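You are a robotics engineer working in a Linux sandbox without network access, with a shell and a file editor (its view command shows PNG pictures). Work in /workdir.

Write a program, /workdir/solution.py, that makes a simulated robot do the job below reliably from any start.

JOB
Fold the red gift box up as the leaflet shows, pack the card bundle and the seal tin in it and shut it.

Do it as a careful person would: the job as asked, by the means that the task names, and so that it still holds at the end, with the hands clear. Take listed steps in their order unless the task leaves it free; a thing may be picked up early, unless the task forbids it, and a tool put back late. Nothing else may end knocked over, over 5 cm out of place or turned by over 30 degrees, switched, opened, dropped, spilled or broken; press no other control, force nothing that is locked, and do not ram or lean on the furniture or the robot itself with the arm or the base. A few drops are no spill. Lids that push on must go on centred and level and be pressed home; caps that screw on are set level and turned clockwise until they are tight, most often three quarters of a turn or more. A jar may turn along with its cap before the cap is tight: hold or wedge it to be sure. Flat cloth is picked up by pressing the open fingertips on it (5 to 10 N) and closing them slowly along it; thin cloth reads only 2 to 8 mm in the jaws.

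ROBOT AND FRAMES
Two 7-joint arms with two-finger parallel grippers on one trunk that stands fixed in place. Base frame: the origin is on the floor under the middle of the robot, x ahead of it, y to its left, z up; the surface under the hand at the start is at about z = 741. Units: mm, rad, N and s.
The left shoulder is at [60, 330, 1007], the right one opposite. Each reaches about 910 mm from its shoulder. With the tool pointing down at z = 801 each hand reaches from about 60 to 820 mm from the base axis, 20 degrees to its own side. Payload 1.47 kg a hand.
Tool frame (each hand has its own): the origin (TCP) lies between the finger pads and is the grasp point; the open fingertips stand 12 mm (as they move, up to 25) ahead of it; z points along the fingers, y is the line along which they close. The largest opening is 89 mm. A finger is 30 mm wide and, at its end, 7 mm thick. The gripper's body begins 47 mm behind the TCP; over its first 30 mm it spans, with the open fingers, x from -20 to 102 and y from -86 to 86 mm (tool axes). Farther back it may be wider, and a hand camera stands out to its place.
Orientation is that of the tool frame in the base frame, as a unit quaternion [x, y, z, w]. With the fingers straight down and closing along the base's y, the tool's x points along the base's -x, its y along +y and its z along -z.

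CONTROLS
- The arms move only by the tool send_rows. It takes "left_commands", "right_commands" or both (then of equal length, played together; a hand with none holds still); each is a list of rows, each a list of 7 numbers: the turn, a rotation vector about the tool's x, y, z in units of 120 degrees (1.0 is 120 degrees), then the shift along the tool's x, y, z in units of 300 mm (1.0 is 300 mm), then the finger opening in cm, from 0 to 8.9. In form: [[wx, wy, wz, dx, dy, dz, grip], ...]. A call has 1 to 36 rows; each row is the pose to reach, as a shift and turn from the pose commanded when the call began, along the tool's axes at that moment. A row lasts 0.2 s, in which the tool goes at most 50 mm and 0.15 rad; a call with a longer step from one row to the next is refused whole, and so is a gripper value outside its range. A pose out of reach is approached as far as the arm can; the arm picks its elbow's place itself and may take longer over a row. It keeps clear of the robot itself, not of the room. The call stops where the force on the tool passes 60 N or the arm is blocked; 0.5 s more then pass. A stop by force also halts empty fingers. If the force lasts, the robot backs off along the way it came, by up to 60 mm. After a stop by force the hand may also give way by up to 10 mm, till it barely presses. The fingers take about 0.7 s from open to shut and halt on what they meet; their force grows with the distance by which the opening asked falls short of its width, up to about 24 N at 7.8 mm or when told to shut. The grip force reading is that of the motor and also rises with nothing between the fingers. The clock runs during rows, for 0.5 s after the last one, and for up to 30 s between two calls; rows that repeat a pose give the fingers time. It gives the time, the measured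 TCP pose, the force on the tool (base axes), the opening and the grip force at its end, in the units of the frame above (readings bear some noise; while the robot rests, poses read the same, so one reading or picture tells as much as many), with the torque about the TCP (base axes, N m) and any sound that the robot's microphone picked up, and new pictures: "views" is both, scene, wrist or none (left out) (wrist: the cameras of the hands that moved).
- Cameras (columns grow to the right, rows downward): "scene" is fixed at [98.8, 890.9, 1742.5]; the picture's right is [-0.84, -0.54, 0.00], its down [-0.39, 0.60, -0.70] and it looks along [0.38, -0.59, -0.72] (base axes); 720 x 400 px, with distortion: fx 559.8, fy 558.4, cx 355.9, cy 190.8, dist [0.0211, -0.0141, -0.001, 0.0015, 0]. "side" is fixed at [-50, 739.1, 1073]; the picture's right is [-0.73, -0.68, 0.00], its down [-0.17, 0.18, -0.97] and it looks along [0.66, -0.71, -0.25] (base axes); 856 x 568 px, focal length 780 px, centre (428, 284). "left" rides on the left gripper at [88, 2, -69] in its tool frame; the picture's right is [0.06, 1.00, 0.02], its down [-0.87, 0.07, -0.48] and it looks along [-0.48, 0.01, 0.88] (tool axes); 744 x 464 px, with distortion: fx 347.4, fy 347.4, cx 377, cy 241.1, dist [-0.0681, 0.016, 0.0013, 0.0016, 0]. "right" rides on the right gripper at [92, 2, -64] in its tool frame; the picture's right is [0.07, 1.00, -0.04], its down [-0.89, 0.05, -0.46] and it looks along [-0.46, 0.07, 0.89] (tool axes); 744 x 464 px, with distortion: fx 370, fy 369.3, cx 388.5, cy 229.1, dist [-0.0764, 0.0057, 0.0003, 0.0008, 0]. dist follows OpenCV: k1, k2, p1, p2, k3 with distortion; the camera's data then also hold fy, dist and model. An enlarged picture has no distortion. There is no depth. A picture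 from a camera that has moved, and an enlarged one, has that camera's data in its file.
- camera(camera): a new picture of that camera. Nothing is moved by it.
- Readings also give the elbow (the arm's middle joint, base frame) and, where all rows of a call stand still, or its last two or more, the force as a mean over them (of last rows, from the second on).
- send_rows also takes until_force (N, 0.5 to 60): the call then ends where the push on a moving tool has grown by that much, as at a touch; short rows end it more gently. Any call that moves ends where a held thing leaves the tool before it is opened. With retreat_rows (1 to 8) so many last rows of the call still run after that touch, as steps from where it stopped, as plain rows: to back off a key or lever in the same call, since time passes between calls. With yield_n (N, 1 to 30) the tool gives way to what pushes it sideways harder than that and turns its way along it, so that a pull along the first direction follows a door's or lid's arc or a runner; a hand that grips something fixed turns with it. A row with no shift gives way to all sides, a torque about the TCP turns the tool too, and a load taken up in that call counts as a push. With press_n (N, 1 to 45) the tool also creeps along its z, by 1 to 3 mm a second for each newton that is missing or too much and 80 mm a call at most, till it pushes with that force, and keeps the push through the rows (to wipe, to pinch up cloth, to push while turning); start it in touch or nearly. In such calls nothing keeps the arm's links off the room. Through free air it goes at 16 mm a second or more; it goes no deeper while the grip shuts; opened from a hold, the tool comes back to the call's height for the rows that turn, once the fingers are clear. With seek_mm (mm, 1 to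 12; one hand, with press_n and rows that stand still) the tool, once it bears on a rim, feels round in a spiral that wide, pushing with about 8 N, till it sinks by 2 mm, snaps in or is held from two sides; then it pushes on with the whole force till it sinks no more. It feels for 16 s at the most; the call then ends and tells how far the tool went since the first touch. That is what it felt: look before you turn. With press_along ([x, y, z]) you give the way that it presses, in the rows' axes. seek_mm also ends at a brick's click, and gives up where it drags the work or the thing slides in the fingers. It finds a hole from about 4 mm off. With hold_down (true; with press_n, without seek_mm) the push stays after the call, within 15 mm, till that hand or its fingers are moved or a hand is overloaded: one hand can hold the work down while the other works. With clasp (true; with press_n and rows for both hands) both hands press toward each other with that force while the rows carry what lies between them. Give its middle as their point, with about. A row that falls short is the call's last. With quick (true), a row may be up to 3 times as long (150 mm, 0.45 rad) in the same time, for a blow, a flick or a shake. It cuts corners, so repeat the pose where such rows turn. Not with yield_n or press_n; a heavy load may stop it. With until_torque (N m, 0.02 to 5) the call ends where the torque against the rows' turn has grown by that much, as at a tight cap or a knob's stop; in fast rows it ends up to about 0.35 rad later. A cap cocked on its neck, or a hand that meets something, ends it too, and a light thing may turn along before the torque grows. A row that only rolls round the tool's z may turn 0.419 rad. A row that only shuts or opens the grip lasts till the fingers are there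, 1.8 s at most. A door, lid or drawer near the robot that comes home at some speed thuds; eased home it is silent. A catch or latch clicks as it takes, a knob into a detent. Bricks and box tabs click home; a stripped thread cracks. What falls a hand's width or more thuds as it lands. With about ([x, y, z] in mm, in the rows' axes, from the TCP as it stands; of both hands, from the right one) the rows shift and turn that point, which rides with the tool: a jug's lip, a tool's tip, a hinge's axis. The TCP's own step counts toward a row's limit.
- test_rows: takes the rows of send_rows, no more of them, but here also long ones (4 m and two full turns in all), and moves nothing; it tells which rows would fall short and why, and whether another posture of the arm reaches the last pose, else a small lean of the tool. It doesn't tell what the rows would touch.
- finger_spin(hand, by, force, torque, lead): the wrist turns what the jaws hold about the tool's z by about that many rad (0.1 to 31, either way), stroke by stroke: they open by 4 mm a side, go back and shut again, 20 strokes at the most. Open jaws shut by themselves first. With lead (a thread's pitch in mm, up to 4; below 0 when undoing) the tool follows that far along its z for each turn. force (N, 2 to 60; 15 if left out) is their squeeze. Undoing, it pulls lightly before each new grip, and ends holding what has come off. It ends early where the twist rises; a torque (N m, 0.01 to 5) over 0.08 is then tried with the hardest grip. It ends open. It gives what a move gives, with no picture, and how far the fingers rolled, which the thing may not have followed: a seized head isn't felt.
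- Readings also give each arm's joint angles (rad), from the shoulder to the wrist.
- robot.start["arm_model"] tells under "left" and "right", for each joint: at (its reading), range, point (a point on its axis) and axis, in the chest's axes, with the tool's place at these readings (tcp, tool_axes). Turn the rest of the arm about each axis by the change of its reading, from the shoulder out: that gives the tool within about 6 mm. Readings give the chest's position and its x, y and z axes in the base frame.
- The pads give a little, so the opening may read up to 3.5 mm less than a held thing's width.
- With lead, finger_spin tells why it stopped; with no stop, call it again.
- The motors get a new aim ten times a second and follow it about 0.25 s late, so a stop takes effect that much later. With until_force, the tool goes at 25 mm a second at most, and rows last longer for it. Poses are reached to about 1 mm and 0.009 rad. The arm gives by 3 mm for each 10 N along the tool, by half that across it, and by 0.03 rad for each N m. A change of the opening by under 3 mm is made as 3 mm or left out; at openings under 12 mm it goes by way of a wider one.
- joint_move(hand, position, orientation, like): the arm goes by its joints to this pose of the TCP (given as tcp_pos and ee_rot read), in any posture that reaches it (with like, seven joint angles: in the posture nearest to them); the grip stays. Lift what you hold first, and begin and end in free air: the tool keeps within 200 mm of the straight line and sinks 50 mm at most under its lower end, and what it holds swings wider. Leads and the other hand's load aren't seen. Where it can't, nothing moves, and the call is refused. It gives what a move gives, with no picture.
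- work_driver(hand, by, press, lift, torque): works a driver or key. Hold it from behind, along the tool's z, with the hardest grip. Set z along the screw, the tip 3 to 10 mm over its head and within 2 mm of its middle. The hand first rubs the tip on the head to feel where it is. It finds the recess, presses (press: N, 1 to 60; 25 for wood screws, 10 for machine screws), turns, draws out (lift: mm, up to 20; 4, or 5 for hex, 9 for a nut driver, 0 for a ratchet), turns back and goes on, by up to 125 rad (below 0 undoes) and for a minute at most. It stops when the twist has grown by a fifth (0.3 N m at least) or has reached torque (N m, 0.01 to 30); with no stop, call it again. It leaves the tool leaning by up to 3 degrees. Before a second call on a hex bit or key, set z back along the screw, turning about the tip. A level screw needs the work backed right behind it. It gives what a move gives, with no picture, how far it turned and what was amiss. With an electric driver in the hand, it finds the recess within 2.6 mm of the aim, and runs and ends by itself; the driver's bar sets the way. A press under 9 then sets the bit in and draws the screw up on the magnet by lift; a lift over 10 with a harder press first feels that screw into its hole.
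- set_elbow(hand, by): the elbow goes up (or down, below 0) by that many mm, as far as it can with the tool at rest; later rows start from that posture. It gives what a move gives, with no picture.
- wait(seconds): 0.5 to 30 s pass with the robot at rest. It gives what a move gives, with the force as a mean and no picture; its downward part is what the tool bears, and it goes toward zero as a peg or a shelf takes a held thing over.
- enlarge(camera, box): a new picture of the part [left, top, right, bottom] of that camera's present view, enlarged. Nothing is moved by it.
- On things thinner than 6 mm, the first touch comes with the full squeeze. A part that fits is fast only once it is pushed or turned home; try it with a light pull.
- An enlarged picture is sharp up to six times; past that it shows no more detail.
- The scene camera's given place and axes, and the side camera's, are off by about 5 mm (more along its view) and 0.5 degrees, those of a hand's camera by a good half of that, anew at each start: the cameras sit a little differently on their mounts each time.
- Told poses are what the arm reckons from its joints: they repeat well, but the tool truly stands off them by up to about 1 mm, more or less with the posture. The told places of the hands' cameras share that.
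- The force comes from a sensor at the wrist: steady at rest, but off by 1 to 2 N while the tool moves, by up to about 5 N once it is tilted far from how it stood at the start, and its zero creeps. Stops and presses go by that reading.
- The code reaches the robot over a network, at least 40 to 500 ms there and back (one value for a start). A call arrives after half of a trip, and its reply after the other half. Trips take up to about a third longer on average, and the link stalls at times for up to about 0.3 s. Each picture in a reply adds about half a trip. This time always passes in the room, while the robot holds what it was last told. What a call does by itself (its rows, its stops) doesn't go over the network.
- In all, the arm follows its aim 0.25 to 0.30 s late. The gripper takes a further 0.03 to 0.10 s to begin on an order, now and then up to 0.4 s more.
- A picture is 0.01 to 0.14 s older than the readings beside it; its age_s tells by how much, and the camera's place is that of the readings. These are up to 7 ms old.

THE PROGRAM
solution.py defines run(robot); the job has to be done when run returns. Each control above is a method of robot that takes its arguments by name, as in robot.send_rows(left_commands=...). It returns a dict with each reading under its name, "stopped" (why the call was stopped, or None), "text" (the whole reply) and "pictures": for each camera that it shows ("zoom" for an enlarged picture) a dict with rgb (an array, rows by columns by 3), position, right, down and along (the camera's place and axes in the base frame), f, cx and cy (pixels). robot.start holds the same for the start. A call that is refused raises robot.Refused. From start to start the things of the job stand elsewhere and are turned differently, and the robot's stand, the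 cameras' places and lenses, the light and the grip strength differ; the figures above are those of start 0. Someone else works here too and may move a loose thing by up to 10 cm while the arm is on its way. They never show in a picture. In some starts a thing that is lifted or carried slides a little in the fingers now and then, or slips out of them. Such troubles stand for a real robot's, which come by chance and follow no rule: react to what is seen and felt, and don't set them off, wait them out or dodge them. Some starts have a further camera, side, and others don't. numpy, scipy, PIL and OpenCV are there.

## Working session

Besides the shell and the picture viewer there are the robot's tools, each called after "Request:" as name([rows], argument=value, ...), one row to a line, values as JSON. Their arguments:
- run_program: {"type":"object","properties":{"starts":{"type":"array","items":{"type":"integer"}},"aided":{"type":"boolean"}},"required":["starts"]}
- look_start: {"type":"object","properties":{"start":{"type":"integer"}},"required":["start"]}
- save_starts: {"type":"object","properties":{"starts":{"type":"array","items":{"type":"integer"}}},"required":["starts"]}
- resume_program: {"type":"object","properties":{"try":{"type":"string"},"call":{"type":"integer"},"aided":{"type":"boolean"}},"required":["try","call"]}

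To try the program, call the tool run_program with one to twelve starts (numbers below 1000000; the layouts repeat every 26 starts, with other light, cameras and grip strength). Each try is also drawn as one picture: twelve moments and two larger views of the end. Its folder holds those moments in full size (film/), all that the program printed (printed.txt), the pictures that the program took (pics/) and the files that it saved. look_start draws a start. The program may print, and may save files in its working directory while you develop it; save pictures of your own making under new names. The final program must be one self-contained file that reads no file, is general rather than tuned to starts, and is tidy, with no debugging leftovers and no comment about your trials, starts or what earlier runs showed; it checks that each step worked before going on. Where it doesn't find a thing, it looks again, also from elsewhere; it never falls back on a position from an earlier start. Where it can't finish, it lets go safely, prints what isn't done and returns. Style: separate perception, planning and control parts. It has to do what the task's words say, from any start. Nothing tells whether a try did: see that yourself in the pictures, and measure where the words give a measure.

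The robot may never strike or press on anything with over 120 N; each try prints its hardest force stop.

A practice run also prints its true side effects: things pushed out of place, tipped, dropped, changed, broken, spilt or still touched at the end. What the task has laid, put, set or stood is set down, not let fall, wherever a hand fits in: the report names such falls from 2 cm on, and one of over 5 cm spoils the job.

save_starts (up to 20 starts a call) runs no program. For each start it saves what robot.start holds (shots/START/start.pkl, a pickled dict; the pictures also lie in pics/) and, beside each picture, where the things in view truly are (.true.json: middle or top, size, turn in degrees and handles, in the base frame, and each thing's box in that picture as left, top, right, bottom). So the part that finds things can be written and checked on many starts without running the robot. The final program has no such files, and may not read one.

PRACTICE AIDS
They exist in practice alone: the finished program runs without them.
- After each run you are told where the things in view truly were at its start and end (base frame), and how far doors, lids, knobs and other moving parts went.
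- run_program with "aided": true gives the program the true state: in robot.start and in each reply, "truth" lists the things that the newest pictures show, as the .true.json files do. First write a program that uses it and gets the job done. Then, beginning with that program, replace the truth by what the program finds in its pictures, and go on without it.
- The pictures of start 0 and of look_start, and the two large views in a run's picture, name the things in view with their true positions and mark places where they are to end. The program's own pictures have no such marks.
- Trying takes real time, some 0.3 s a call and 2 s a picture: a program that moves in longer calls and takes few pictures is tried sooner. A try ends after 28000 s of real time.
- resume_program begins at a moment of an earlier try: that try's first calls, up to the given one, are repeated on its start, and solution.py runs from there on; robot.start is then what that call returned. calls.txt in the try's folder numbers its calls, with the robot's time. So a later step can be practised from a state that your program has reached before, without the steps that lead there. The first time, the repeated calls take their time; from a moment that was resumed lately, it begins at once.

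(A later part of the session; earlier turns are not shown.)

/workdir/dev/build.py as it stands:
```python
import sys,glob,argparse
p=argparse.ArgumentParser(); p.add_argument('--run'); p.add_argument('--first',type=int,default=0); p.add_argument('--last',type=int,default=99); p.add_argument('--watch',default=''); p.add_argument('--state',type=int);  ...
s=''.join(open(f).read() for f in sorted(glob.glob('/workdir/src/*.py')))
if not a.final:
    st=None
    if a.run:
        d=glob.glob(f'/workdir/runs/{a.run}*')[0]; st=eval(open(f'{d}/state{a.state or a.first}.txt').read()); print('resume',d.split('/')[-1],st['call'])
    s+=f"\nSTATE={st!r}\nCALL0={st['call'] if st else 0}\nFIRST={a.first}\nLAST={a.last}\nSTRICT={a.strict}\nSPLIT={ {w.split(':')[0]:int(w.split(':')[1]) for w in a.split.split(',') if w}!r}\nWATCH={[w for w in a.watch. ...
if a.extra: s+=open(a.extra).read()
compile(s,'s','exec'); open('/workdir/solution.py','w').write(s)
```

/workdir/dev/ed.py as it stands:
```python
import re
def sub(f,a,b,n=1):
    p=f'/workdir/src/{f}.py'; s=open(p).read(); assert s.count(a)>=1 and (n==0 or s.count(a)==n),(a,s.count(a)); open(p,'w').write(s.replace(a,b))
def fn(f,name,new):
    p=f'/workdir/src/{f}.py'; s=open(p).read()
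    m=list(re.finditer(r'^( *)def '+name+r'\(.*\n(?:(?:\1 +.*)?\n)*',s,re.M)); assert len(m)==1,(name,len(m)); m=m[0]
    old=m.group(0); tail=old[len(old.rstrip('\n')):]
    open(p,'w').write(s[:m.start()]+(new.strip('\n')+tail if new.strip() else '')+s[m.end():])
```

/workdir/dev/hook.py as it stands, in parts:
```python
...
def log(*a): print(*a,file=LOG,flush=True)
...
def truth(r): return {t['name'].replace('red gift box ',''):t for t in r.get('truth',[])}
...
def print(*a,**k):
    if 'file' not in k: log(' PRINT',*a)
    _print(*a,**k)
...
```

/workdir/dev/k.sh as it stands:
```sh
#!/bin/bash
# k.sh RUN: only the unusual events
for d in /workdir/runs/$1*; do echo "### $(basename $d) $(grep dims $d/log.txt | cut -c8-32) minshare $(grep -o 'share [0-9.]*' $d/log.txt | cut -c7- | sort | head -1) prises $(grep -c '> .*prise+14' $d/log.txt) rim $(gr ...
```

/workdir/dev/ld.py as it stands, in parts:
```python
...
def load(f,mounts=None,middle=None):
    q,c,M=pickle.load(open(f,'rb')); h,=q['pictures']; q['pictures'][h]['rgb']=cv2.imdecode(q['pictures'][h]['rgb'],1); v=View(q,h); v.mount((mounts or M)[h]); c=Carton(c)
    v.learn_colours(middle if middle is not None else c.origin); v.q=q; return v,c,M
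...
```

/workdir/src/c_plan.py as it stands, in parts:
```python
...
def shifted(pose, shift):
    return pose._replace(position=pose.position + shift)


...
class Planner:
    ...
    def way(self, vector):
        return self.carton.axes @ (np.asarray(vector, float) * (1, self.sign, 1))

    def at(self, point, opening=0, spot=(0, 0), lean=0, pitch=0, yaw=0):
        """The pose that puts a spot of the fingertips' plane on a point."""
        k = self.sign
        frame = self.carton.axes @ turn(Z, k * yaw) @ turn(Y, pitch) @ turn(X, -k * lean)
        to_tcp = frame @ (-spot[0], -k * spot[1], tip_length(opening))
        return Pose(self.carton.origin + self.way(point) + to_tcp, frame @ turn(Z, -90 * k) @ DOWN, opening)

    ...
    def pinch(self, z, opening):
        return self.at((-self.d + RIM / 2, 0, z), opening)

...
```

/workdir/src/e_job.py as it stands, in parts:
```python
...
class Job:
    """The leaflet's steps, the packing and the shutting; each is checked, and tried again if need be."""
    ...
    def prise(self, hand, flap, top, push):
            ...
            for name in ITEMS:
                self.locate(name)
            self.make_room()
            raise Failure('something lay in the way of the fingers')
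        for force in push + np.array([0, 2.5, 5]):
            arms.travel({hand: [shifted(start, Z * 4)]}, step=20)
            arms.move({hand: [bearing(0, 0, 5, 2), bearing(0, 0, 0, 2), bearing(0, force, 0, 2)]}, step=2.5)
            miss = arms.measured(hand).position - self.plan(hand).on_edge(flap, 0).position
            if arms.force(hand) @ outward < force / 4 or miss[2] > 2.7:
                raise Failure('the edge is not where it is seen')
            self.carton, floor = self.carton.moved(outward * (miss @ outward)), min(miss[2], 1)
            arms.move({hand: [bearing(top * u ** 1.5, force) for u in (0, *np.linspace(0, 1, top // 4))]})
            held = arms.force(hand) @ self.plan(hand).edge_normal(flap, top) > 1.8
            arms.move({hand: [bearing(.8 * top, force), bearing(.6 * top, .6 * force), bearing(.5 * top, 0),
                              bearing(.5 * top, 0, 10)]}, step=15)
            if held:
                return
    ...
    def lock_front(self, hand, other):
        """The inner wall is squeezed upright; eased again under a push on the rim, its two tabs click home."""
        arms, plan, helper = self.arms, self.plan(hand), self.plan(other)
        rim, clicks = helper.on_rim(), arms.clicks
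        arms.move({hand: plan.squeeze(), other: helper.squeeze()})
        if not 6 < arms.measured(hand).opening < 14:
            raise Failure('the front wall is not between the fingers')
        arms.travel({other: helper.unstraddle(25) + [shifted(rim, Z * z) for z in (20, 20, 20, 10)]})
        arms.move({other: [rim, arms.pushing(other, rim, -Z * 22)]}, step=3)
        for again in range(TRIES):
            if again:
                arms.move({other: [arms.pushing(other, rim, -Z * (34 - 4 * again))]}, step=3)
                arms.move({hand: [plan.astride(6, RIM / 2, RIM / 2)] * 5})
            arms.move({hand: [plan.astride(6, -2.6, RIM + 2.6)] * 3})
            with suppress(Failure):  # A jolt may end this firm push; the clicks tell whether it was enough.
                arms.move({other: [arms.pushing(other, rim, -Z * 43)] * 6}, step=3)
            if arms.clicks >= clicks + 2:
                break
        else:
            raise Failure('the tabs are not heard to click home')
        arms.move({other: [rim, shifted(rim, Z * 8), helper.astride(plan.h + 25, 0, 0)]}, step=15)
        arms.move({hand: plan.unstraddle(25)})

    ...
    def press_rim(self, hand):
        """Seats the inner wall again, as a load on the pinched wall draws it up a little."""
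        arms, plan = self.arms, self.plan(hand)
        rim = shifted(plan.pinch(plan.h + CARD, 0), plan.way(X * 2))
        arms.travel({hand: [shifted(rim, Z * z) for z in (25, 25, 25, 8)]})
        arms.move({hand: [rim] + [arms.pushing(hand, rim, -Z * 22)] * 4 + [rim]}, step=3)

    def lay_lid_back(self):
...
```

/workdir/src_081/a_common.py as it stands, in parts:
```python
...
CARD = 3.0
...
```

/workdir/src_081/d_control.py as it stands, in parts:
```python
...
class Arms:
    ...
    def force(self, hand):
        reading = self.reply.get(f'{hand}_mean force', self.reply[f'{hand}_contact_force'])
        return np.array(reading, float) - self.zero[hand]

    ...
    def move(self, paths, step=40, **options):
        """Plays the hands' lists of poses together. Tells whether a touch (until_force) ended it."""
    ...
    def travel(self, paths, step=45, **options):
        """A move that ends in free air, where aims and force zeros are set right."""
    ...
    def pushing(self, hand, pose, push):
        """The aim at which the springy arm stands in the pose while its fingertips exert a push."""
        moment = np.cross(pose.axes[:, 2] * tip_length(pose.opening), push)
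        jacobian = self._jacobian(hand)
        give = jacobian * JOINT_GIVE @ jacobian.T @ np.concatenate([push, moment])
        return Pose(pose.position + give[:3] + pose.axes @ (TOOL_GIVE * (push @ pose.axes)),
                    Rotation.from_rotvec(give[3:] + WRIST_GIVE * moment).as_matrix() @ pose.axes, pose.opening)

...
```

```bash
cd /workdir; dev/k.sh 084; for r in 263 145; do sed -n '/shutting the lid call/,$p' runs/084_start$r/log.txt | cut -c1-170 | head -14; done; sed -n '/the lid flap call/,/^== 15/p' runs/084_start266/log.txt | cut -c1-170; grep dims runs/084_start*/log.txt
```

```text
### 084_start14 [178.9 128.1  51.3 744.5] minshare 0.82 prises 0 rim 0
[2 bring 547 0] [12 bring 390 0] 18: END True shutting the lid t 690.3 real 1023
### 084_start145 [162.7 135.   45.6 749.7] minshare 0.84 prises 0 rim 0
[2 bring 562 0] [12 bring 401 0] 18: END True shutting the lid t 666.4 real 1017
### 084_start263 [157.5 130.9  50.3 732.4] minshare 0.79 prises 0 rim 0
[2 bring 570 0] [12 bring 399 0] 18: END True shutting the lid t 677.8 real 997
### 084_start266 [169.9 131.7  44.  746.2] minshare 0.80 prises 0 rim 0
[2 bring 447 -23] [12 bring 409 -23] 18: END True shutting the lid t 674.6 real 1012
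== 18 shutting the lid call 271 t 608.8 real 885
  . 273 shut+8 r[-112.7   -0.4   31.6] F[0.  0.  0.2] w76 l[120.1 119.7 224.8] F[ 0.1 -0.1  0. ] w0
  . 275 bring_lid_over+10 r[-69.2  -0.7  62.4] F[-0.1 -0.1 -0.1] w76 l[223.6   0.3 111.6] F[ 0.1 -0.4  0.2] w0
  > 276 bring_lid_over+11 r[-70.1   0.7  49.8] F[ 0.4  0.3 10.8] w77
  # 278 box[478.1   0.5  -0.1] err[ 0.1 -0.5 -0.1] l=5
  > 279 push+1 l[  3.3   0.4 118.1] F[1.6 0.3 0.3] w0
  # 280 box[478.1   0.5  -0.1] err[ 0.1 -0.5 -0.1] tilt1 bw=90 l=44
  ~ 281 stopped in row 4 (right hand): the held thing left the tool
  > 282 bring_lid_over+13 r[-81.2   0.2  32.1] F[-0.9  0.5 -0.2] w76
  # 283 box[478.1   0.5  -0.1] err[ 2.1 -0.5 -0.1]
  > 284 push+1 l[20.9 -0.  76.2] F[0.1 0.4 1.1] w77
  # 285 box[478.1   0.5  -0.1] err[ 2.1 -0.5 -0.1] l=62
  > 286 tuck_in+8 l[21.6  0.  74.4] F[1.5 0.2 4. ] w77
  > 287 tuck_in+9 r[-60.    0.1  74.8] F[-3.2 -0.3  1.4] w77
== 18 shutting the lid call 278 t 598.8 real 910
  . 280 shut+8 r[-113.6    0.7   26.5] F[-0.4 -1.3 -0.4] w76 l[119.7 120.1 224.3] F[0. 0. 0.] w0
  . 282 bring_lid_over+10 r[-71.7  -0.4  57.8] F[-0.1 -0.1 -0.2] w76 l[219.7   0.3 115.9] F[-0.2  0.1 -0.3] w0
  > 283 bring_lid_over+11 r[-72.9  -0.6  44. ] F[-0.1 -0.2  8. ] w76
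  # 285 box[478.7   0.7   0.3] err[-0.3 -0.3  0.3] l=8
  > 286 push+1 l[  3.7  -0.8 116. ] F[ 1.5 -0.2  0.5] w0
  # 287 box[478.7   0.7   0.3] err[-0.3 -0.3  0.3] bw=91 l=45
  > 288 bring_lid_over+13 r[-83.2   0.3  27.3] F[ 0.5  0.  -0.1] w76
  # 289 box[478.7   0.7   0.3] err[ 0.7 -0.3  0.3]
  > 290 push+1 l[19.6  0.1 70.1] F[ 0.2 -0.2  1.6] w80
  # 291 box[478.7   0.7   0.3] err[ 1.7 -0.3  0.3] l=65
  > 292 tuck_in+8 l[20.2  0.9 68.4] F[1.4 0.1 3.5] w81
  > 293 tuck_in+9 r[-66.4   0.6  70.2] F[-5.6 -0.1  2.4] w76
  > 294 tuck_in+12 l[18.5  1.1 60.1] F[2.3 0.9 4.6] w80 r[-71.4   0.5  52.9] F[-4.5  1.   1.1] w76
== 14 the lid flap call 206 t 449.9 real 688
  . 207 fold_tuck+4 r[250.  -73.7 225.5] F[-0.2  0.2 -0.1] w0
  . 208 hold+3 l[139.  -10.1  77. ] F[ 0.  -0.1 -0.1] w0
  . 210 hold+5 l[139.1 -10.3  15.2] F[0.  0.3 0. ] w0
  > 211 hold+6 l[138.8 -10.6   6.2] F[-1.2 -0.4 32.1] w0
  . 212 prise+11 r[291.5 -38.2  31.9] F[ 0.4 -0.4  0. ] w0
  > 213 prise+12 r[292.  -37.1   6. ] F[0.  0.7 0.4] w0
  . 214 prise+19 r[292.1 -37.2   3.5] F[-0.2  0.1  0.6] w0
  > 215 prise+20 r[283.3 -37.8   2.6] F[12.9 -1.   5.3] w0
  > 216 prise+25 r[268.2 -39.8  30.9] F[12.9  0.2  9.5] w0
  > 217 prise+27 r[287.4 -38.4  23.8] F[ 0.1  0.1 -0.5] w0
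  > 218 fold_flap+5 r[241.  -38.3  26.3] F[ 4.2  0.9 -0.9] w0
  > 220 fold_flap+5 r[291.1 -37.9  43. ] F[ 0.1  0.3 -0.5] w0
  . 221 survey+4 l[250.5  74.7 225. ] F[ 0.  -0.2 -0.1] w0 r[249.8 -74.  225.1] F[-0.3  0.  -0.5] w0
 S 223 share 0.90 box[410.2 -21.8  -0.7] err[2.2 0.2 0.3] bw=9(10) lf=56(58)
== 15 the back wall call 223 t 489.6 real 747
runs/084_start14/log.txt:  dims [178.9 128.1  51.3 744.5] [180.0, 129.0, 3.0] [745.0, 749.0]
runs/084_start145/log.txt:  dims [162.7 135.   45.6 749.7] [163.0, 136.0, 3.0] [749.0, 752.0]
runs/084_start263/log.txt:  dims [157.5 130.9  50.3 732.4] [157.0, 130.0, 3.0] [733.0, 736.0]
runs/084_start266/log.txt:  dims [169.9 131.7  44.  746.2] [170.0, 132.0, 3.0] [747.0, 750.0]
```

```bash
cd /workdir && grep -n 'wt=\|iw=\|press_rim\|click\|^== ' runs/084_start145/log.txt | cut -c1-200; head -c 1200 runs/081_start266/calls.txt; echo; sed -n '205,250p' runs/081_start266/calls.txt | cut -c1-200
```

```text
16:== 1 making room call 21 t 26.8 real 38
17:== 2 the left side call 21 t 26.8 real 38
39:== 3 the right side call 46 t 81.5 real 122
53:== 4 the left front ear call 62 t 121.4 real 183
61:== 5 the right front ear call 72 t 141.7 real 212
69:== 6 the front wall call 82 t 161.9 real 240
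81:== 7 the inner wall call 95 t 188.8 real 281
99:  ! 114 heard: click, click
105: S 120 share 0.89 box[560.4  -0.7  -1.1] err[-1.6  0.3 -0.1] wt=90(90) iw=89(90) ls=89(88) rs=89(88) rfe=90(79)
106:== 8 the left back ear call 120 t 246.5 real 381
114:== 9 the right back ear call 130 t 266.8 real 412
122:== 10 the back wall call 140 t 286.4 real 441
131:  . 151 press_rim+4 l[-61.6   0.6  56.9] F[-0.1  0.1  0. ] w0
132:  > 152 press_rim+5 l[-62.3  -0.5  48.9] F[0.3 0.4 1.1] w0
134: S 155 share 0.98 box[478.4   0.3   0.1] err[-1.6  0.3  0.1] fw=89(88) wt=87(90) iw=92(90)
135:== 11 laying the lid back call 155 t 326.5 real 509
146:== 12 the left lid wing call 169 t 352.4 real 545
169:== 13 the right lid wing call 196 t 409.1 real 631
183:== 14 the lid flap call 212 t 447.6 real 694
198:== 15 the back wall call 229 t 487.9 real 758
208:  . 240 press_rim+4 l[-61.8   0.6  56.4] F[0.1 0.2 0.4] w0
209:  > 241 press_rim+5 l[-61.8  -0.2  49.1] F[-1.2  1.3  2.5] w0
212:== 16 packing the card bundle call 244 t 529.6 real 824
229:== 17 packing the seal tin call 261 t 564.2 real 867
246:== 18 shutting the lid call 278 t 598.8 real 910
1 1.5 s send_rows
2 3.6 s send_rows
3 3.7 s camera
4 4.0 s camera
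5 7.3 s send_rows
6 7.5 s camera
7 7.7 s camera
8 11.1 s send_rows
9 11.2 s camera
10 11.5 s camera
11 16.6 s send_rows
12 16.8 s camera
13 17.0 s camera
14 19.9 s send_rows
15 21.2 s send_rows
16 22.3 s send_rows
17 23.3 s send_rows
18 23.5 s camera
19 27.9 s send_rows
20 28.1 s camera
21 28.3 s camera
22 31.0 s send_rows
23 31.1 s camera
24 32.7 s send_rows
25 34.2 s send_rows
26 37.9 s send_rows
27 39.1 s send_rows
28 42.3 s send_rows
29 42.5 s camera
30 42.7 s camera
31 45.1 s send_rows
32 45.2 s camera
33 46.8 s send_rows
34 49.6 s send_rows
35 52.1 s send_rows
36 54.0 s send_rows
37 55.1 s send_rows
38 57.7 s send_rows
39 61.8 s send_rows
40 63.5 s send_rows
41 68.6 s send_rows
42 77.2 s wait
43 79.7 s send_rows
44 82.5 s send_rows
45 82.7 s camera
46 82.9 s camera
47 85.3 s send_rows
48 85.4 s camera
49 87.0 s send_rows
50 89.8 s send_rows
51 92.3 s send_rows
52 94.2 s send_rows
53 95.2 s send_rows
54 97.9 s send_rows
55 102.0 s send_rows
56 103.7 s send_rows
57 108.8 s send_rows
58 117.4 s wait
59 119.9 s send_rows
60 122.7 s send_rows
61 122.9 s camera
62 123.1 s camera
63 125.5 s send_rows
64 125.6 s camera
205 444.4 s camera
206 444.6 s camera
207 447.8 s send_rows
208 449.9 s send_rows
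209 450.1 s camera
210 451.6 s send_rows
211 454.9 s send_rows
212 459.6 s send_rows
213 461.4 s send_rows
214 462.5 s send_rows
215 465.4 s send_rows
216 469.4 s send_rows
217 469.6 s camera
218 469.8 s camera
219 471.2 s send_rows
220 473.3 s send_rows
221 473.4 s camera
222 475.0 s send_rows
223 478.3 s send_rows
224 482.1 s send_rows
225 484.0 s send_rows
226 485.1 s send_rows
227 487.9 s send_rows
228 492.0 s send_rows
229 492.1 s camera
230 492.4 s camera
231 493.8 s send_rows
232 495.9 s send_rows
233 496.0 s camera
234 497.6 s send_rows
235 500.8 s send_rows
236 504.7 s send_rows
237 506.6 s send_rows
238 507.6 s send_rows
239 510.5 s send_rows
240 514.6 s send_rows
241 514.8 s camera
242 515.0 s camera
243 516.4 s send_rows
244 518.5 s send_rows
245 518.6 s camera
246 520.1 s send_rows
247 523.4 s send_rows
248 527.3 s send_rows
249 529.1 s send_rows
250 530.2 s send_rows
```

```bash
cd /workdir && cat > /tmp/w.py <<'E'
import pickle,glob,sys
for d in sorted(sum([glob.glob(f'/workdir/runs/{a}*') for a in sys.argv[1:]],[])):
    last=None; out=[]
    for f in sorted(glob.glob(d+'/c*.pkl')):
        q=pickle.load(open(f,'rb'))[0]; T={t['name'].replace('red gift box ',''):t for t in q.get('truth',[])}
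        v=tuple(T.get(n,{}).get('now') for n in('wall top','inner wall'))
        if None not in v and v[0]>40 and (last is None or abs(v[0]-last[0])>.5): out.append(f"{f[-7:-4]}:{v[0]}/{v[1]}"); last=v
    print(d.split('/')[-1],*out)
E
python /tmp/w.py 084 073 080; cat > solution.py <<'E'
def run(robot):
    s=robot.start
    for k in s:
        if k.startswith(('left_','right_')) and 'joint' not in k: print(k,s[k])
    r=robot.camera(camera='scene')
    for t in r.get('truth',[]):
        if t['name'] in('red gift box','red gift box lid flap','red gift box lid'): print({k:t.get(k) for k in('name','centre','size','yaw','now','foot_top_z')})
    robot.camera(camera='right')
E
```

```text
073_start145
073_start160
073_start163
073_start168
080_start19
080_start24
084_start14 115:94.9/84.3 150:92.7/86.5 172:91.2/87.9 236:90.0/89.2
084_start145 119:90.3/88.8 154:87.4/91.7 176:85.7/93.3 243:85.0/94.1
084_start263 115:92.3/86.9 150:91.0/88.1 172:89.8/89.3 236:89.1/90.1
084_start266 122:93.6/85.5 154:91.8/87.3 173:90.2/88.9 237:88.9/90.2
```

Request:
resume_program(try="081_start266", call=215, aided=true)

```text
start 266: the program ran to its end; ended at 466 s after 2 calls; force stops 0; side effects: gift box lid is still touched; gift box flap is still touched; picture: runs/085_start266/film.png
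truly, at the start (base frame, mm): red gift box middle [453.0, 1.0, 749.0], turned -100.0 degrees; card bundle middle [483.0, 199.0, 756.0], turned -112.0 degrees; red gift box inside top [455.0, 1.0, 750.0], turned -100.0 degrees; seal tin middle [469.0, -218.0, 755.0], turned -97.0 degrees; red gift box left back ear middle [558.0, 91.0, 749.0], turned to 0.0 degrees (shut 90.0, open 0.0); red gift box left side middle [472.0, 107.0, 749.0], turned to 0.0 degrees (shut 90.0, open 0.0); red gift box left lid wing middle [641.0, 65.0, 749.0], turned to 0.0 degrees (shut 90.0, open 0.0); red gift box right side middle [434.0, -104.0, 749.0], turned to 0.0 degrees (shut 90.0, open 0.0); red gift box right back ear middle [520.0, -120.0, 749.0], turned to 0.0 degrees (shut 90.0, open 0.0); red gift box left front ear middle [381.0, 123.0, 749.0], turned to -0.0 degrees (shut 90.0, open 0.0); red gift box right front ear middle [342.0, -88.0, 749.0], turned to -0.0 degrees (shut 90.0, open 0.0); red gift box back wall middle [540.0, -14.0, 749.0], turned to -0.0 degrees (shut 90.0, open 0.0); stamp cleaner bottle middle [862.0, 338.0, 860.0], turned 37.0 degrees; red gift box lid middle [622.0, -29.0, 749.0], turned to -0.0 degrees (shut 90.0, open 0.0); red gift box right lid wing middle [607.0, -125.0, 749.0], turned to 0.0 degrees (shut 90.0, open 0.0); red gift box front wall middle [366.0, 17.0, 749.0], turned to -0.0 degrees (shut 90.0, open 0.0)
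truly, at the end (base frame, mm): red gift box middle [410.0, -20.0, 759.0], turned -91.0 degrees; card bundle middle [483.0, 199.0, 756.0], turned -112.0 degrees; red gift box inside top [412.0, -20.0, 760.0], turned -91.0 degrees; seal tin middle [469.0, -218.0, 755.0], turned -97.0 degrees; red gift box lid middle [581.0, -22.0, 749.0], turned to 0.1 degrees (shut 90.0, open 0.0); red gift box back wall middle [498.0, -21.0, 749.0], turned to 8.3 degrees (shut 90.0, open 0.0); red gift box lid flap middle [659.0, -23.0, 749.0], turned to 0.9 degrees (shut 90.0, open 0.0); red gift box right lid wing middle [582.0, -102.0, 765.0], turned to 92.2 degrees (shut 90.0, open 0.0); red gift box right back ear middle [475.0, -81.0, 771.0], turned to 88.9 degrees (shut 90.0, open 0.0); red gift box left lid wing middle [584.0, 59.0, 765.0], turned to 89.5 degrees (shut 90.0, open 0.0); red gift box left back ear middle [476.0, 39.0, 771.0], turned to 89.5 degrees (shut 90.0, open 0.0); red gift box right side middle [412.0, -105.0, 780.0], turned to 89.7 degrees (shut 90.0, open 0.0); red gift box left side middle [414.0, 65.0, 780.0], turned to 89.7 degrees (shut 90.0, open 0.0); red gift box inner wall middle [355.0, -20.0, 789.0], turned to 88.4 degrees (shut 90.0, open 0.0); red gift box wall top middle [354.0, -20.0, 811.0], turned to 90.7 degrees (shut 90.0, open 0.0); red gift box front wall middle [347.0, -20.0, 790.0], turned to 89.3 degrees (shut 90.0, open 0.0)
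truly, parts that move: red gift box left back ear turns from 90 (shut) to 0 (open) degrees: 0 at the start, -21.8 to 158.4 on the way, 89.5 at the end; red gift box left side turns from 90 (shut) to 0 (open) degrees: 0 at the start, 0 to 143.7 on the way, 89.7 at the end; red gift box left lid wing turns from 90 (shut) to 0 (open) degrees: 0 at the start, 0 to 154 on the way, 89.5 at the end; red gift box right side turns from 90 (shut) to 0 (open) degrees: 0 at the start, 0 to 145 on the way, 89.7 at the end; red gift box right back ear turns from 90 (shut) to 0 (open) degrees: 0 at the start, -25.3 to 157.2 on the way, 88.9 at the end; red gift box left front ear turns from 90 (shut) to 0 (open) degrees: -0 at the start, -21.8 to 153.9 on the way, 89.6 at the end; red gift box right front ear turns from 90 (shut) to 0 (open) degrees: -0 at the start, -25.3 to 155.5 on the way, 89.6 at the end; red gift box back wall turns from 90 (shut) to 0 (open) degrees: -0 at the start, -0.4 to 90.6 on the way, 8.3 at the end
left_tcp_pos [544.7, -24.3, 775.9]
left_ee_rot [0.713, 0.687, -0.04, 0.134]
left_contact_force [0.6, -1.0, 30.4]
left_moment [0.28, -0.11, -0.04]
left_width 0.0
left_gripper_force 21.9
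left_elbow [128.1, 82.1, 1157.0]
right_tcp_pos [692.0, -61.3, 773.5]
right_ee_rot [1.0, -0.005, 0.003, -0.001]
right_contact_force [13.3, -0.5, 6.3]
right_moment [-0.04, -0.15, -0.01]
right_width 0.0
right_gripper_force 22.3
right_elbow [302.9, -200.1, 1120.1]
{'name': 'red gift box', 'centre': [410.0, -20.0, 759.0], 'size': [170.0, 132.0, 3.0], 'yaw': -91.0, 'now': None, 'foot_top_z': [747.0, 770.0]}
{'name': 'red gift box lid', 'centre': [581.0, -22.0, 749.0], 'size': None, 'yaw': None, 'now': 0.1, 'foot_top_z': None}
{'name': 'red gift box lid flap', 'centre': [659.0, -23.0, 749.0], 'size': None, 'yaw': None, 'now': 0.9, 'foot_top_z': None}
```

```bash
cd /workdir && python - <<'E'
import glob,re,numpy as np
rows=[]
for f in sorted(glob.glob('runs/0[5-8]*/log.txt')):
    step=None; L=open(f).read().split('\n')
    for i,l in enumerate(L):
        if l.startswith('=='): step=l.split(' call')[0].split(' ',2)[2]
        m=re.match(r'  > \d+ prise\+\d+ [lr]\[(.*?)\] F\[(.*?)\]',l)
        if m and re.match(r'  [.>] \d+ prise',L[i-1]):
            p=np.array(m[1].split(),float); F=np.array(m[2].split(),float)
            if p[2]<8 and np.hypot(*F[:2])>2: rows.append((p[2],np.hypot(*F[:2]).round(1),F[2],step,f[5:-8],L[i+1][:70]))
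print(len(rows),np.percentile([r[0] for r in rows],[0,5,50,95,100]))
for r in sorted(rows)[-16:]: print(*r)
E
```

```text
186 [-0.7 -0.5  0.2  0.9  2.6]
0.8 13.7 3.3 the left side 054_start14   > 36 prise+19 l[ -2.1 129.   40.8] F[0.9 4.8 3.3] w0
0.8 14.9 2.6 the left side 050_start10   > 37 prise+19 l[ -2.9 114.4  38.7] F[1.4 5.1 2.4] w0
0.8 15.1 4.5 the left lid wing 084_start14   > 182 prise+25 l[186.5 121.9  32.8] F[1.1 5.4 3.1] w0
0.8 16.9 4.1 the left lid wing 054_start36   > 175 prise+19 l[188.  110.7  32.8] F[ 1.1 11.   8.6] w0
0.9 14.6 4.7 the lid flap 054_start14   > 206 prise+19 l[265.5  38.9  26.1] F[ 3.9 -0.1  2.1] w0
0.9 14.9 3.9 the left lid wing 054_start14   > 175 prise+19 l[186.8 122.5  32.7] F[1.3 4.8 3.2] w0
0.9 15.1 3.2 the right lid wing 084_start263   > 198 prise+25 r[ 188.6 -110.8   32.1] F[ 1.6 -5.2  3.6] w0
1.0 10.8 8.2 the front wall 084_start266   > 91 prise+25 r[-85.2 -89.7  79.3] F[-0.4  0.2 -0.5] w0
1.0 13.6 4.9 the right side 084_start263   > 55 prise+25 r[  -3.7 -119.    39.4] F[ 0.5 -5.1  3.7] w0
1.1 8.7 0.6 the front wall 084_start266   > 95 prise+25 r[-87.3 -93.1  75.4] F[-4.7 -9.7 -3.2] w0
1.1 13.7 4.2 the left side 075_start16   > 41 prise+25 l[ -0.8 119.2  41.6] F[0.6 9.6 7.3] w0
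1.2 13.8 5.1 the right side 082_start263   > 55 prise+25 r[  -1.8 -124.1   40.3] F[ -0.9 -11.5   8.2] w0
1.4 12.7 6.1 the right side 084_start266   > 55 prise+25 r[  -0.9 -126.    35.7] F[  0.3 -11.2   7.1] w0
1.4 14.9 4.4 the right lid wing 082_start263   > 198 prise+25 r[ 188.6 -111.2   32.1] F[ 0.8 -6.2  4.4] w0
2.1 14.9 4.4 the right lid wing 084_start266   > 199 prise+25 r[ 184.9 -119.1   29.1] F[  0.4 -11.9   6.6] w0
2.6 12.9 5.3 the lid flap 084_start266   > 216 prise+25 r[268.2 -39.8  30.9] F[12.9  0.2  9.5] w0
```

```bash
cd /workdir && python - <<'E'
import sys; sys.path.insert(0,'dev')
from ed import *
sub('e_job','miss[2] > 2.7:','miss[2] > CARD + .7:')
E
cat > dev/x9.py <<'E'

def wt(J,tag):
    r=J.robot.camera(camera='right'); T=truth(r)
    log('  WT',tag,[T.get(n,{}).get('now') for n in('front wall','wall top','inner wall')],J.arms.force('left'),J.arms.clicks)
def test(J):
    arms,plan,hand=J.arms,J.plan('left'),'left'
    arms.travel({'right':[J.plan('right').at((40,150,225))]})
    wt(J,'start')
    for dx in (2,5):
        rim=shifted(plan.pinch(plan.h+CARD,0),plan.way(X*dx))
        arms.travel({hand:[shifted(rim,Z*z) for z in (60,25,8)]})
        for f in (22,33,45):
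            arms.move({hand:[rim]+[arms.pushing(hand,rim,-Z*f)]*4},step=3); wt(J,f'{dx} {f}')
            arms.move({hand:[shifted(rim,Z*3)]},step=3); wt(J,'off')
    raise RuntimeError('done')
Job.pack=lambda self,name: test(self)
E
python dev/build.py --run 084_start145 --first 16 --extra dev/x9.py
```

```text
resume 084_start145 244
```

Request:
resume_program(try="084_start145", call=244, aided=true)

```text
start 145: the program ran to its end; ended at 577 s after 30 calls; force stops 0; side effects: none; picture: runs/086_start145/film.png
truly, at the start (base frame, mm): red gift box middle [570.0, 34.0, 751.0], turned -80.0 degrees; card bundle middle [569.0, 225.0, 757.0], turned -53.0 degrees; red gift box inside top [572.0, 34.0, 752.0], turned -80.0 degrees; seal tin middle [624.0, -302.0, 757.0], turned -64.0 degrees; red gift box right front ear middle [496.0, -86.0, 751.0], turned to -0.0 degrees (shut 90.0, open 0.0); red gift box left front ear middle [459.0, 120.0, 751.0], turned to -0.0 degrees (shut 90.0, open 0.0); red gift box right side middle [588.0, -69.0, 751.0], turned to 0.0 degrees (shut 90.0, open 0.0); stamp cleaner bottle middle [686.0, -504.0, 862.0], turned -158.0 degrees; red gift box left side middle [552.0, 137.0, 751.0], turned to 0.0 degrees (shut 90.0, open 0.0); red gift box wall top middle [455.0, 13.0, 751.0], turned to -0.0 degrees (shut 90.0, open 0.0); red gift box front wall middle [480.0, 18.0, 751.0], turned to -0.0 degrees (shut 90.0, open 0.0); red gift box inner wall middle [429.0, 9.0, 751.0], turned to 0.0 degrees (shut 90.0, open 0.0); red gift box right back ear middle [677.0, -53.0, 751.0], turned to 0.0 degrees (shut 90.0, open 0.0); red gift box left back ear middle [641.0, 152.0, 751.0], turned to 0.0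 degrees (shut 90.0, open 0.0); red gift box back wall middle [659.0, 50.0, 751.0], turned to -0.0 degrees (shut 90.0, open 0.0); red gift box right lid wing middle [763.0, -28.0, 751.0], turned to 0.0 degrees (shut 90.0, open 0.0)
truly, at the end (base frame, mm): red gift box middle [475.0, 2.0, 751.0], turned -90.0 degrees; card bundle middle [647.0, 231.0, 757.0], turned -55.0 degrees; red gift box inside top [477.0, 2.0, 752.0], turned -90.0 degrees; seal tin middle [624.0, -302.0, 757.0], turned -64.0 degrees; red gift box wall top middle [410.0, 2.0, 796.0], turned to 94.8 degrees (shut 90.0, open 0.0); red gift box inner wall middle [414.0, 2.0, 773.0], turned to 84.3 degrees (shut 90.0, open 0.0); red gift box front wall middle [407.0, 2.0, 774.0], turned to 89.4 degrees (shut 90.0, open 0.0); red gift box right front ear middle [410.0, -51.0, 774.0], turned to 89.6 degrees (shut 90.0, open 0.0); red gift box left front ear middle [411.0, 54.0, 774.0], turned to 89.6 degrees (shut 90.0, open 0.0); red gift box right side middle [475.0, -80.0, 774.0], turned to 89.8 degrees (shut 90.0, open 0.0); red gift box left side middle [476.0, 83.0, 774.0], turned to 89.8 degrees (shut 90.0, open 0.0); red gift box right back ear middle [540.0, -55.0, 774.0], turned to 89.1 degrees (shut 90.0, open 0.0); red gift box left back ear middle [540.0, 57.0, 774.0], turned to 90.0 degrees (shut 90.0, open 0.0); red gift box back wall middle [561.0, 1.0, 766.0], turned to 40.6 degrees (shut 90.0, open 0.0); red gift box right lid wing middle [609.0, -77.0, 840.0], turned to 88.0 degrees (shut 90.0, open 0.0); red gift box lid middle [620.0, 1.0, 827.0], turned to 7.1 degrees (shut 90.0, open 0.0)
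truly, parts that move: red gift box right front ear turns from 90 (shut) to 0 (open) degrees: -0 at the start, -19.3 to 153.8 on the way, 89.6 at the end; red gift box left front ear turns from 90 (shut) to 0 (open) degrees: -0 at the start, -19.5 to 155.5 on the way, 89.6 at the end; red gift box right side turns from 90 (shut) to 0 (open) degrees: 0 at the start, 0 to 142.9 on the way, 89.8 at the end; red gift box left side turns from 90 (shut) to 0 (open) degrees: 0 at the start, 0 to 143 on the way, 89.8 at the end; red gift box wall top turns from 90 (shut) to 0 (open) degrees: -0 at the start, -0 to 94.8 on the way, 94.8 at the end; red gift box front wall turns from 90 (shut) to 0 (open) degrees: -0 at the start, -0 to 92.8 on the way, 89.4 at the end; red gift box inner wall turns from 90 (shut) to 0 (open) degrees: 0 at the start, -0.1 to 114.7 on the way, 84.3 at the end; red gift box right back ear turns from 90 (shut) to 0 (open) degrees: 0 at the start, -19.3 to 157.7 on the way, 89.1 at the end
END False packing the card bundle
```

```bash
cd /workdir && cut -c1-150 runs/086*/log.txt
```

```text
== 16 packing the card bundle call 244 t 530.0 real 0
  . 245 test+2 r[  39.7 -150.5  225.2] F[0.1 0.3 0.2] w0
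  WT start [89.4, 85.0, 94.1] [0.  0.3 0.1] 0
  . 247 test+6 l[-63.4  -0.6  56.4] F[0.2 0.2 0.5] w0
  > 248 test+8 l[-61.1   0.5  48.5] F[ 1.1 -0.2 20.3] w0
  WT 2 22 [89.4, 86.5, 92.6] [ 1.1 -0.2 20.3] 0
  > 250 test+9 l[-61.3   0.3  52.3] F[-0.4  0.2 -0.2] w0
  WT off [89.4, 86.5, 92.6] [-0.4  0.2 -0.2] 0
  > 252 test+8 l[-60.7   0.7  48.2] F[ 1.  -0.1 30. ] w0
  WT 2 33 [90.4, 89.9, 90.7] [ 1.  -0.1 30. ] 0
  > 254 test+9 l[-61.7   0.1  52. ] F[-0.2 -0.2 -0.5] w0
  WT off [89.4, 90.1, 89.0] [-0.2 -0.2 -0.5] 0
  > 256 test+8 l[-60.8  -0.   47.7] F[ 1.7 -1.4 39.4] w0
  WT 2 45 [90.1, 94.1, 86.4] [ 1.7 -1.4 39.4] 0
  > 258 test+9 l[-61.4  -0.1  51.7] F[ 0.1  0.  -0.5] w0
  WT off [89.4, 92.8, 86.3] [ 0.1  0.  -0.5] 0
  . 260 test+6 l[-58.1   0.2  56.9] F[-0.3 -0.2 -0.4] w0
  > 261 test+8 l[-59.6  -0.2  47.3] F[ 1.2 -1.4 18.9] w0
  WT 5 22 [89.4, 92.9, 86.3] [ 1.2 -1.4 18.9] 0
  > 263 test+9 l[-59.8  -0.1  51.9] F[ 0.  -0.1 -0.1] w0
  WT off [89.4, 92.8, 86.2] [ 0.  -0.1 -0.1] 0
  > 265 test+8 l[-59.6  -0.2  46.1] F[ 1.9 -1.7 27.2] w0
  WT 5 33 [89.7, 94.6, 85.9] [ 1.9 -1.7 27.2] 0
  > 267 test+9 l[-59.4  -0.8  51.8] F[0.3 0.4 0. ] w0
  WT off [89.4, 93.1, 86.0] [0.3 0.4 0. ] 0
  > 269 test+8 l[-61.   -0.3  45.5] F[-0.6 -1.7 37.9] w0
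  WT 5 45 [89.4, 94.8, 84.5] [-0.6 -1.7 37.9] 0
  > 271 test+9 l[-59.7  -0.   51.5] F[-0.1 -0.2 -0.2] w0
  WT off [89.4, 94.8, 84.3] [-0.1 -0.2 -0.2] 0
 EXC RuntimeError('done')
  # 274 box[478.3   0.5   0.3] err[ 3.3 -1.5  0.3] fw=89 wt=95 iw=84 bw=41 l=7 ls=90 lfe=90 lbe=90 rs=90 rlw=88 rfe=90 rbe=89
END False packing the card bundle t 576.0 real 58
```

```bash
cd /workdir && python - <<'E'
import sys; sys.path.insert(0,'dev')
from ed import *
sub('e_job','''        arms.move({hand: [rim] + [arms.pushing(hand, rim, -Z * 22)] * 4 + [rim]}, step=3)
''','''        with suppress(Failure):
            arms.move({hand: [rim] + [arms.pushing(hand, rim, -Z * 40)] * 4}, step=3)
        arms.move({hand: [rim]}, step=3)
''')
E
python dev/build.py --final && awk 'length>120' solution.py; python -m pyflakes solution.py 2>&1 | head; wc -l solution.py; cp solution.py dev/solution_087.py; rm -rf src_087; cp -r src src_087; tail -5 solution.py
```

```text
python3.13: No module named pyflakes
1549 solution.py
            undone = [later.name for later in steps[i:]]
            job.carry_out(step)
        print('The box is folded, packed and shut.')
    except Failure as failure:
        print(f'Stopped, as {failure}. Not done: {", ".join(undone)}.')
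```

Request:
run_program(starts=[523,535,544,524,527,530,531,533,534,542])

```text
start 523: the program ran to its end; ended at 758 s after 320 calls; force stops 0; side effects: none; picture: runs/087_start523/film.png
truly, at the start (base frame, mm): red gift box middle [579.0, 40.0, 735.0], turned -118.0 degrees; card bundle middle [646.0, 281.0, 741.0], turned 129.0 degrees; red gift box inside top [581.0, 40.0, 736.0], turned -118.0 degrees; seal tin middle [593.0, -235.0, 742.0], turned -80.0 degrees; red gift box right side middle [530.0, -51.0, 735.0], turned to -0.0 degrees (shut 90.0, open 0.0); red gift box right front ear middle [450.0, -8.0, 735.0], turned to -0.0 degrees (shut 90.0, open 0.0); red gift box right back ear middle [609.0, -94.0, 735.0], turned to 0.0 degrees (shut 90.0, open 0.0); red gift box inner wall middle [450.0, 110.0, 735.0], turned to -0.0 degrees (shut 90.0, open 0.0); red gift box wall top middle [474.0, 97.0, 735.0], turned to -0.0 degrees (shut 90.0, open 0.0); red gift box front wall middle [499.0, 84.0, 735.0], turned to -0.0 degrees (shut 90.0, open 0.0); red gift box left front ear middle [549.0, 175.0, 735.0], turned to -0.0 degrees (shut 90.0, open 0.0); red gift box back wall middle [659.0, -3.0, 735.0], turned to -0.0 degrees (shut 90.0, open 0.0); red gift box right lid wing middle [692.0, -126.0, 735.0], turned to 0.0 degrees (shut 90.0, open 0.0); red gift box left side middle [628.0, 132.0, 735.0], turned to -0.0 degrees (shut 90.0, open 0.0); red gift box lid middle [734.0, -43.0, 735.0], turned to -0.0 degrees (shut 90.0, open 0.0); red gift box left back ear middle [708.0, 89.0, 735.0], turned to 0.0 degrees (shut 90.0, open 0.0)
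truly, at the end (base frame, mm): red gift box middle [476.0, 2.0, 735.0], turned -90.0 degrees; card bundle middle [479.0, 34.0, 744.0], turned 180.0 degrees; red gift box inside top [478.0, 2.0, 736.0], turned -90.0 degrees; seal tin middle [481.0, -32.0, 745.0], turned -151.0 degrees; red gift box right back ear middle [538.0, -49.0, 760.0], turned to 89.4 degrees (shut 90.0, open 0.0); red gift box left back ear middle [538.0, 52.0, 760.0], turned to 89.4 degrees (shut 90.0, open 0.0); red gift box back wall middle [542.0, 2.0, 760.0], turned to 87.5 degrees (shut 90.0, open 0.0); red gift box lid middle [483.0, 2.0, 784.0], turned to 93.4 degrees (shut 90.0, open 0.0); red gift box right lid wing middle [480.0, -72.0, 765.0], turned to 91.0 degrees (shut 90.0, open 0.0); red gift box left lid wing middle [480.0, 76.0, 765.0], turned to 89.3 degrees (shut 90.0, open 0.0); red gift box right side middle [476.0, -77.0, 760.0], turned to 89.9 degrees (shut 90.0, open 0.0); red gift box left side middle [476.0, 80.0, 760.0], turned to 89.7 degrees (shut 90.0, open 0.0); red gift box wall top middle [414.0, 2.0, 785.0], turned to 94.6 degrees (shut 90.0, open 0.0); red gift box right front ear middle [414.0, -49.0, 760.0], turned to 89.6 degrees (shut 90.0, open 0.0); red gift box lid flap middle [422.0, 2.0, 762.0], turned to 86.3 degrees (shut 90.0, open 0.0); red gift box left front ear middle [414.0, 52.0, 760.0], turned to 89.6 degrees (shut 90.0, open 0.0)
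truly, parts that move: red gift box right side turns from 90 (shut) to 0 (open) degrees: -0 at the start, -0 to 144.7 on the way, 89.9 at the end; red gift box right front ear turns from 90 (shut) to 0 (open) degrees: -0 at the start, -24.1 to 160.3 on the way, 89.6 at the end; red gift box right back ear turns from 90 (shut) to 0 (open) degrees: 0 at the start, -24 to 160.1 on the way, 89.4 at the end; red gift box inner wall turns from 90 (shut) to 0 (open) degrees: -0 at the start, -0.1 to 108.5 on the way, 84.6 at the end; red gift box wall top turns from 90 (shut) to 0 (open) degrees: -0 at the start, -0 to 98.2 on the way, 94.6 at the end; red gift box front wall turns from 90 (shut) to 0 (open) degrees: -0 at the start, -0 to 90.7 on the way, 89.5 at the end; red gift box left front ear turns from 90 (shut) to 0 (open) degrees: -0 at the start, -24.8 to 155.7 on the way, 89.6 at the end; red gift box back wall turns from 90 (shut) to 0 (open) degrees: -0 at the start, -0.8 to 90.6 on the way, 87.5 at the end
The lid flap: the edge is not where it is seen
Packing the card bundle: the card bundle slipped from the fingers
The box is folded, packed and shut.

start 535: the program ran to its end; ended at 691 s after 304 calls; force stops 0; side effects: none; picture: runs/087_start535/film.png
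truly, at the start (base frame, mm): red gift box middle [570.0, 33.0, 751.0], turned -80.0 degrees; card bundle middle [569.0, 225.0, 757.0], turned -53.0 degrees; red gift box inside top [572.0, 34.0, 752.0], turned -80.0 degrees; seal tin middle [624.0, -302.0, 757.0], turned -64.0 degrees; red gift box left front ear middle [459.0, 120.0, 751.0], turned to -0.0 degrees (shut 90.0, open 0.0); red gift box left side middle [552.0, 137.0, 751.0], turned to 0.0 degrees (shut 90.0, open 0.0); red gift box wall top middle [455.0, 13.0, 751.0], turned to -0.0 degrees (shut 90.0, open 0.0); red gift box front wall middle [480.0, 18.0, 751.0], turned to -0.0 degrees (shut 90.0, open 0.0); red gift box inner wall middle [429.0, 9.0, 751.0], turned to 0.0 degrees (shut 90.0, open 0.0); red gift box right front ear middle [496.0, -86.0, 751.0], turned to -0.0 degrees (shut 90.0, open 0.0); red gift box left back ear middle [641.0, 152.0, 751.0], turned to 0.0 degrees (shut 90.0, open 0.0); red gift box right side middle [588.0, -70.0, 751.0], turned to 0.0 degrees (shut 90.0, open 0.0); red gift box back wall middle [659.0, 49.0, 751.0], turned to -0.0 degrees (shut 90.0, open 0.0); red gift box left lid wing middle [730.0, 157.0, 751.0], turned to 0.0 degrees (shut 90.0, open 0.0); red gift box right back ear middle [677.0, -54.0, 751.0], turned to 0.0 degrees (shut 90.0, open 0.0); red gift box lid middle [744.0, 64.0, 751.0], turned to 0.0 degrees (shut 90.0, open 0.0)
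truly, at the end (base frame, mm): red gift box middle [477.0, -2.0, 751.0], turned -90.0 degrees; card bundle middle [479.0, 31.0, 760.0], turned 0.0 degrees; red gift box inside top [479.0, -2.0, 752.0], turned -90.0 degrees; seal tin middle [480.0, -38.0, 760.0], turned -139.0 degrees; red gift box left back ear middle [542.0, 54.0, 774.0], turned to 89.4 degrees (shut 90.0, open 0.0); red gift box right back ear middle [542.0, -58.0, 774.0], turned to 89.4 degrees (shut 90.0, open 0.0); red gift box back wall middle [546.0, -2.0, 774.0], turned to 87.3 degrees (shut 90.0, open 0.0); red gift box lid middle [484.0, -2.0, 795.0], turned to 93.9 degrees (shut 90.0, open 0.0); red gift box left lid wing middle [482.0, 75.0, 778.0], turned to 88.2 degrees (shut 90.0, open 0.0); red gift box right lid wing middle [482.0, -80.0, 778.0], turned to 88.1 degrees (shut 90.0, open 0.0); red gift box left side middle [477.0, 79.0, 774.0], turned to 89.8 degrees (shut 90.0, open 0.0); red gift box right side middle [477.0, -84.0, 774.0], turned to 89.8 degrees (shut 90.0, open 0.0); red gift box wall top middle [412.0, -2.0, 796.0], turned to 94.7 degrees (shut 90.0, open 0.0); red gift box left front ear middle [412.0, 50.0, 774.0], turned to 89.6 degrees (shut 90.0, open 0.0); red gift box right front ear middle [412.0, -55.0, 774.0], turned to 89.6 degrees (shut 90.0, open 0.0); red gift box lid flap middle [420.0, -2.0, 775.0], turned to 85.7 degrees (shut 90.0, open 0.0)
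truly, parts that move: red gift box left front ear turns from 90 (shut) to 0 (open) degrees: -0 at the start, -18.1 to 152.1 on the way, 89.6 at the end; red gift box left side turns from 90 (shut) to 0 (open) degrees: 0 at the start, 0 to 142.4 on the way, 89.8 at the end; red gift box wall top turns from 90 (shut) to 0 (open) degrees: -0 at the start, -0 to 97.7 on the way, 94.7 at the end; red gift box front wall turns from 90 (shut) to 0 (open) degrees: -0 at the start, -0 to 92.5 on the way, 89.4 at the end; red gift box inner wall turns from 90 (shut) to 0 (open) degrees: 0 at the start, -0.1 to 109.3 on the way, 84.4 at the end; red gift box right front ear turns from 90 (shut) to 0 (open) degrees: -0 at the start, -16.9 to 154.2 on the way, 89.6 at the end; red gift box left back ear turns from 90 (shut) to 0 (open) degrees: 0 at the start, -18.1 to 160 on the way, 89.4 at the end; red gift box right side turns from 90 (shut) to 0 (open) degrees: 0 at the start, 0 to 142 on the way, 89.8 at the end
Packing the seal tin: the seal tin is not between the fingers
The box is folded, packed and shut.

start 544: the program ran to its end; ended at 683 s after 327 calls; force stops 0; side effects: none; picture: runs/087_start544/film.png
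truly, at the start (base frame, mm): red gift box middle [417.0, -127.0, 738.0], turned -124.0 degrees; card bundle middle [448.0, 107.0, 746.0], turned 144.0 degrees; red gift box inside top [418.0, -128.0, 740.0], turned -124.0 degrees; seal tin middle [431.0, -349.0, 746.0], turned -69.0 degrees; red gift box left front ear middle [397.0, 6.0, 738.0], turned to -0.0 degrees (shut 90.0, open 0.0); red gift box right back ear middle [435.0, -260.0, 738.0], turned to 0.0 degrees (shut 90.0, open 0.0); red gift box right side middle [361.0, -211.0, 738.0], turned to -0.0 degrees (shut 90.0, open 0.0); red gift box right lid wing middle [513.0, -299.0, 738.0], turned to 0.0 degrees (shut 90.0, open 0.0); red gift box left side middle [473.0, -44.0, 738.0], turned to -0.0 degrees (shut 90.0, open 0.0); red gift box wall top middle [321.0, -63.0, 738.0], turned to -0.0 degrees (shut 90.0, open 0.0); red gift box inner wall middle [299.0, -49.0, 738.0], turned to 0.0 degrees (shut 90.0, open 0.0); red gift box front wall middle [343.0, -78.0, 738.0], turned to -0.0 degrees (shut 90.0, open 0.0); red gift box back wall middle [491.0, -177.0, 738.0], turned to -0.0 degrees (shut 90.0, open 0.0); red gift box right front ear middle [286.0, -161.0, 738.0], turned to -0.0 degrees (shut 90.0, open 0.0); red gift box lid middle [560.0, -223.0, 738.0], turned to -0.0 degrees (shut 90.0, open 0.0); red gift box left back ear middle [546.0, -93.0, 738.0], turned to 0.0 degrees (shut 90.0, open 0.0)
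truly, at the end (base frame, mm): red gift box middle [434.0, -43.0, 738.0], turned -90.0 degrees; card bundle middle [440.0, -13.0, 749.0], turned -180.0 degrees; red gift box inside top [435.0, -43.0, 740.0], turned -90.0 degrees; seal tin middle [438.0, -78.0, 749.0], turned -146.0 degrees; red gift box left back ear middle [496.0, 9.0, 761.0], turned to 89.4 degrees (shut 90.0, open 0.0); red gift box right back ear middle [497.0, -94.0, 761.0], turned to 89.4 degrees (shut 90.0, open 0.0); red gift box back wall middle [501.0, -43.0, 762.0], turned to 87.3 degrees (shut 90.0, open 0.0); red gift box lid middle [441.0, -43.0, 783.0], turned to 93.6 degrees (shut 90.0, open 0.0); red gift box left lid wing middle [438.0, 30.0, 767.0], turned to 90.0 degrees (shut 90.0, open 0.0); red gift box right lid wing middle [439.0, -116.0, 767.0], turned to 87.7 degrees (shut 90.0, open 0.0); red gift box left side middle [433.0, 35.0, 762.0], turned to 89.7 degrees (shut 90.0, open 0.0); red gift box right side middle [434.0, -120.0, 762.0], turned to 89.7 degrees (shut 90.0, open 0.0); red gift box wall top middle [371.0, -43.0, 784.0], turned to 93.9 degrees (shut 90.0, open 0.0); red gift box left front ear middle [371.0, 6.0, 762.0], turned to 89.6 degrees (shut 90.0, open 0.0); red gift box lid flap middle [379.0, -43.0, 764.0], turned to 86.0 degrees (shut 90.0, open 0.0); red gift box right front ear middle [371.0, -93.0, 762.0], turned to 89.6 degrees (shut 90.0, open 0.0)
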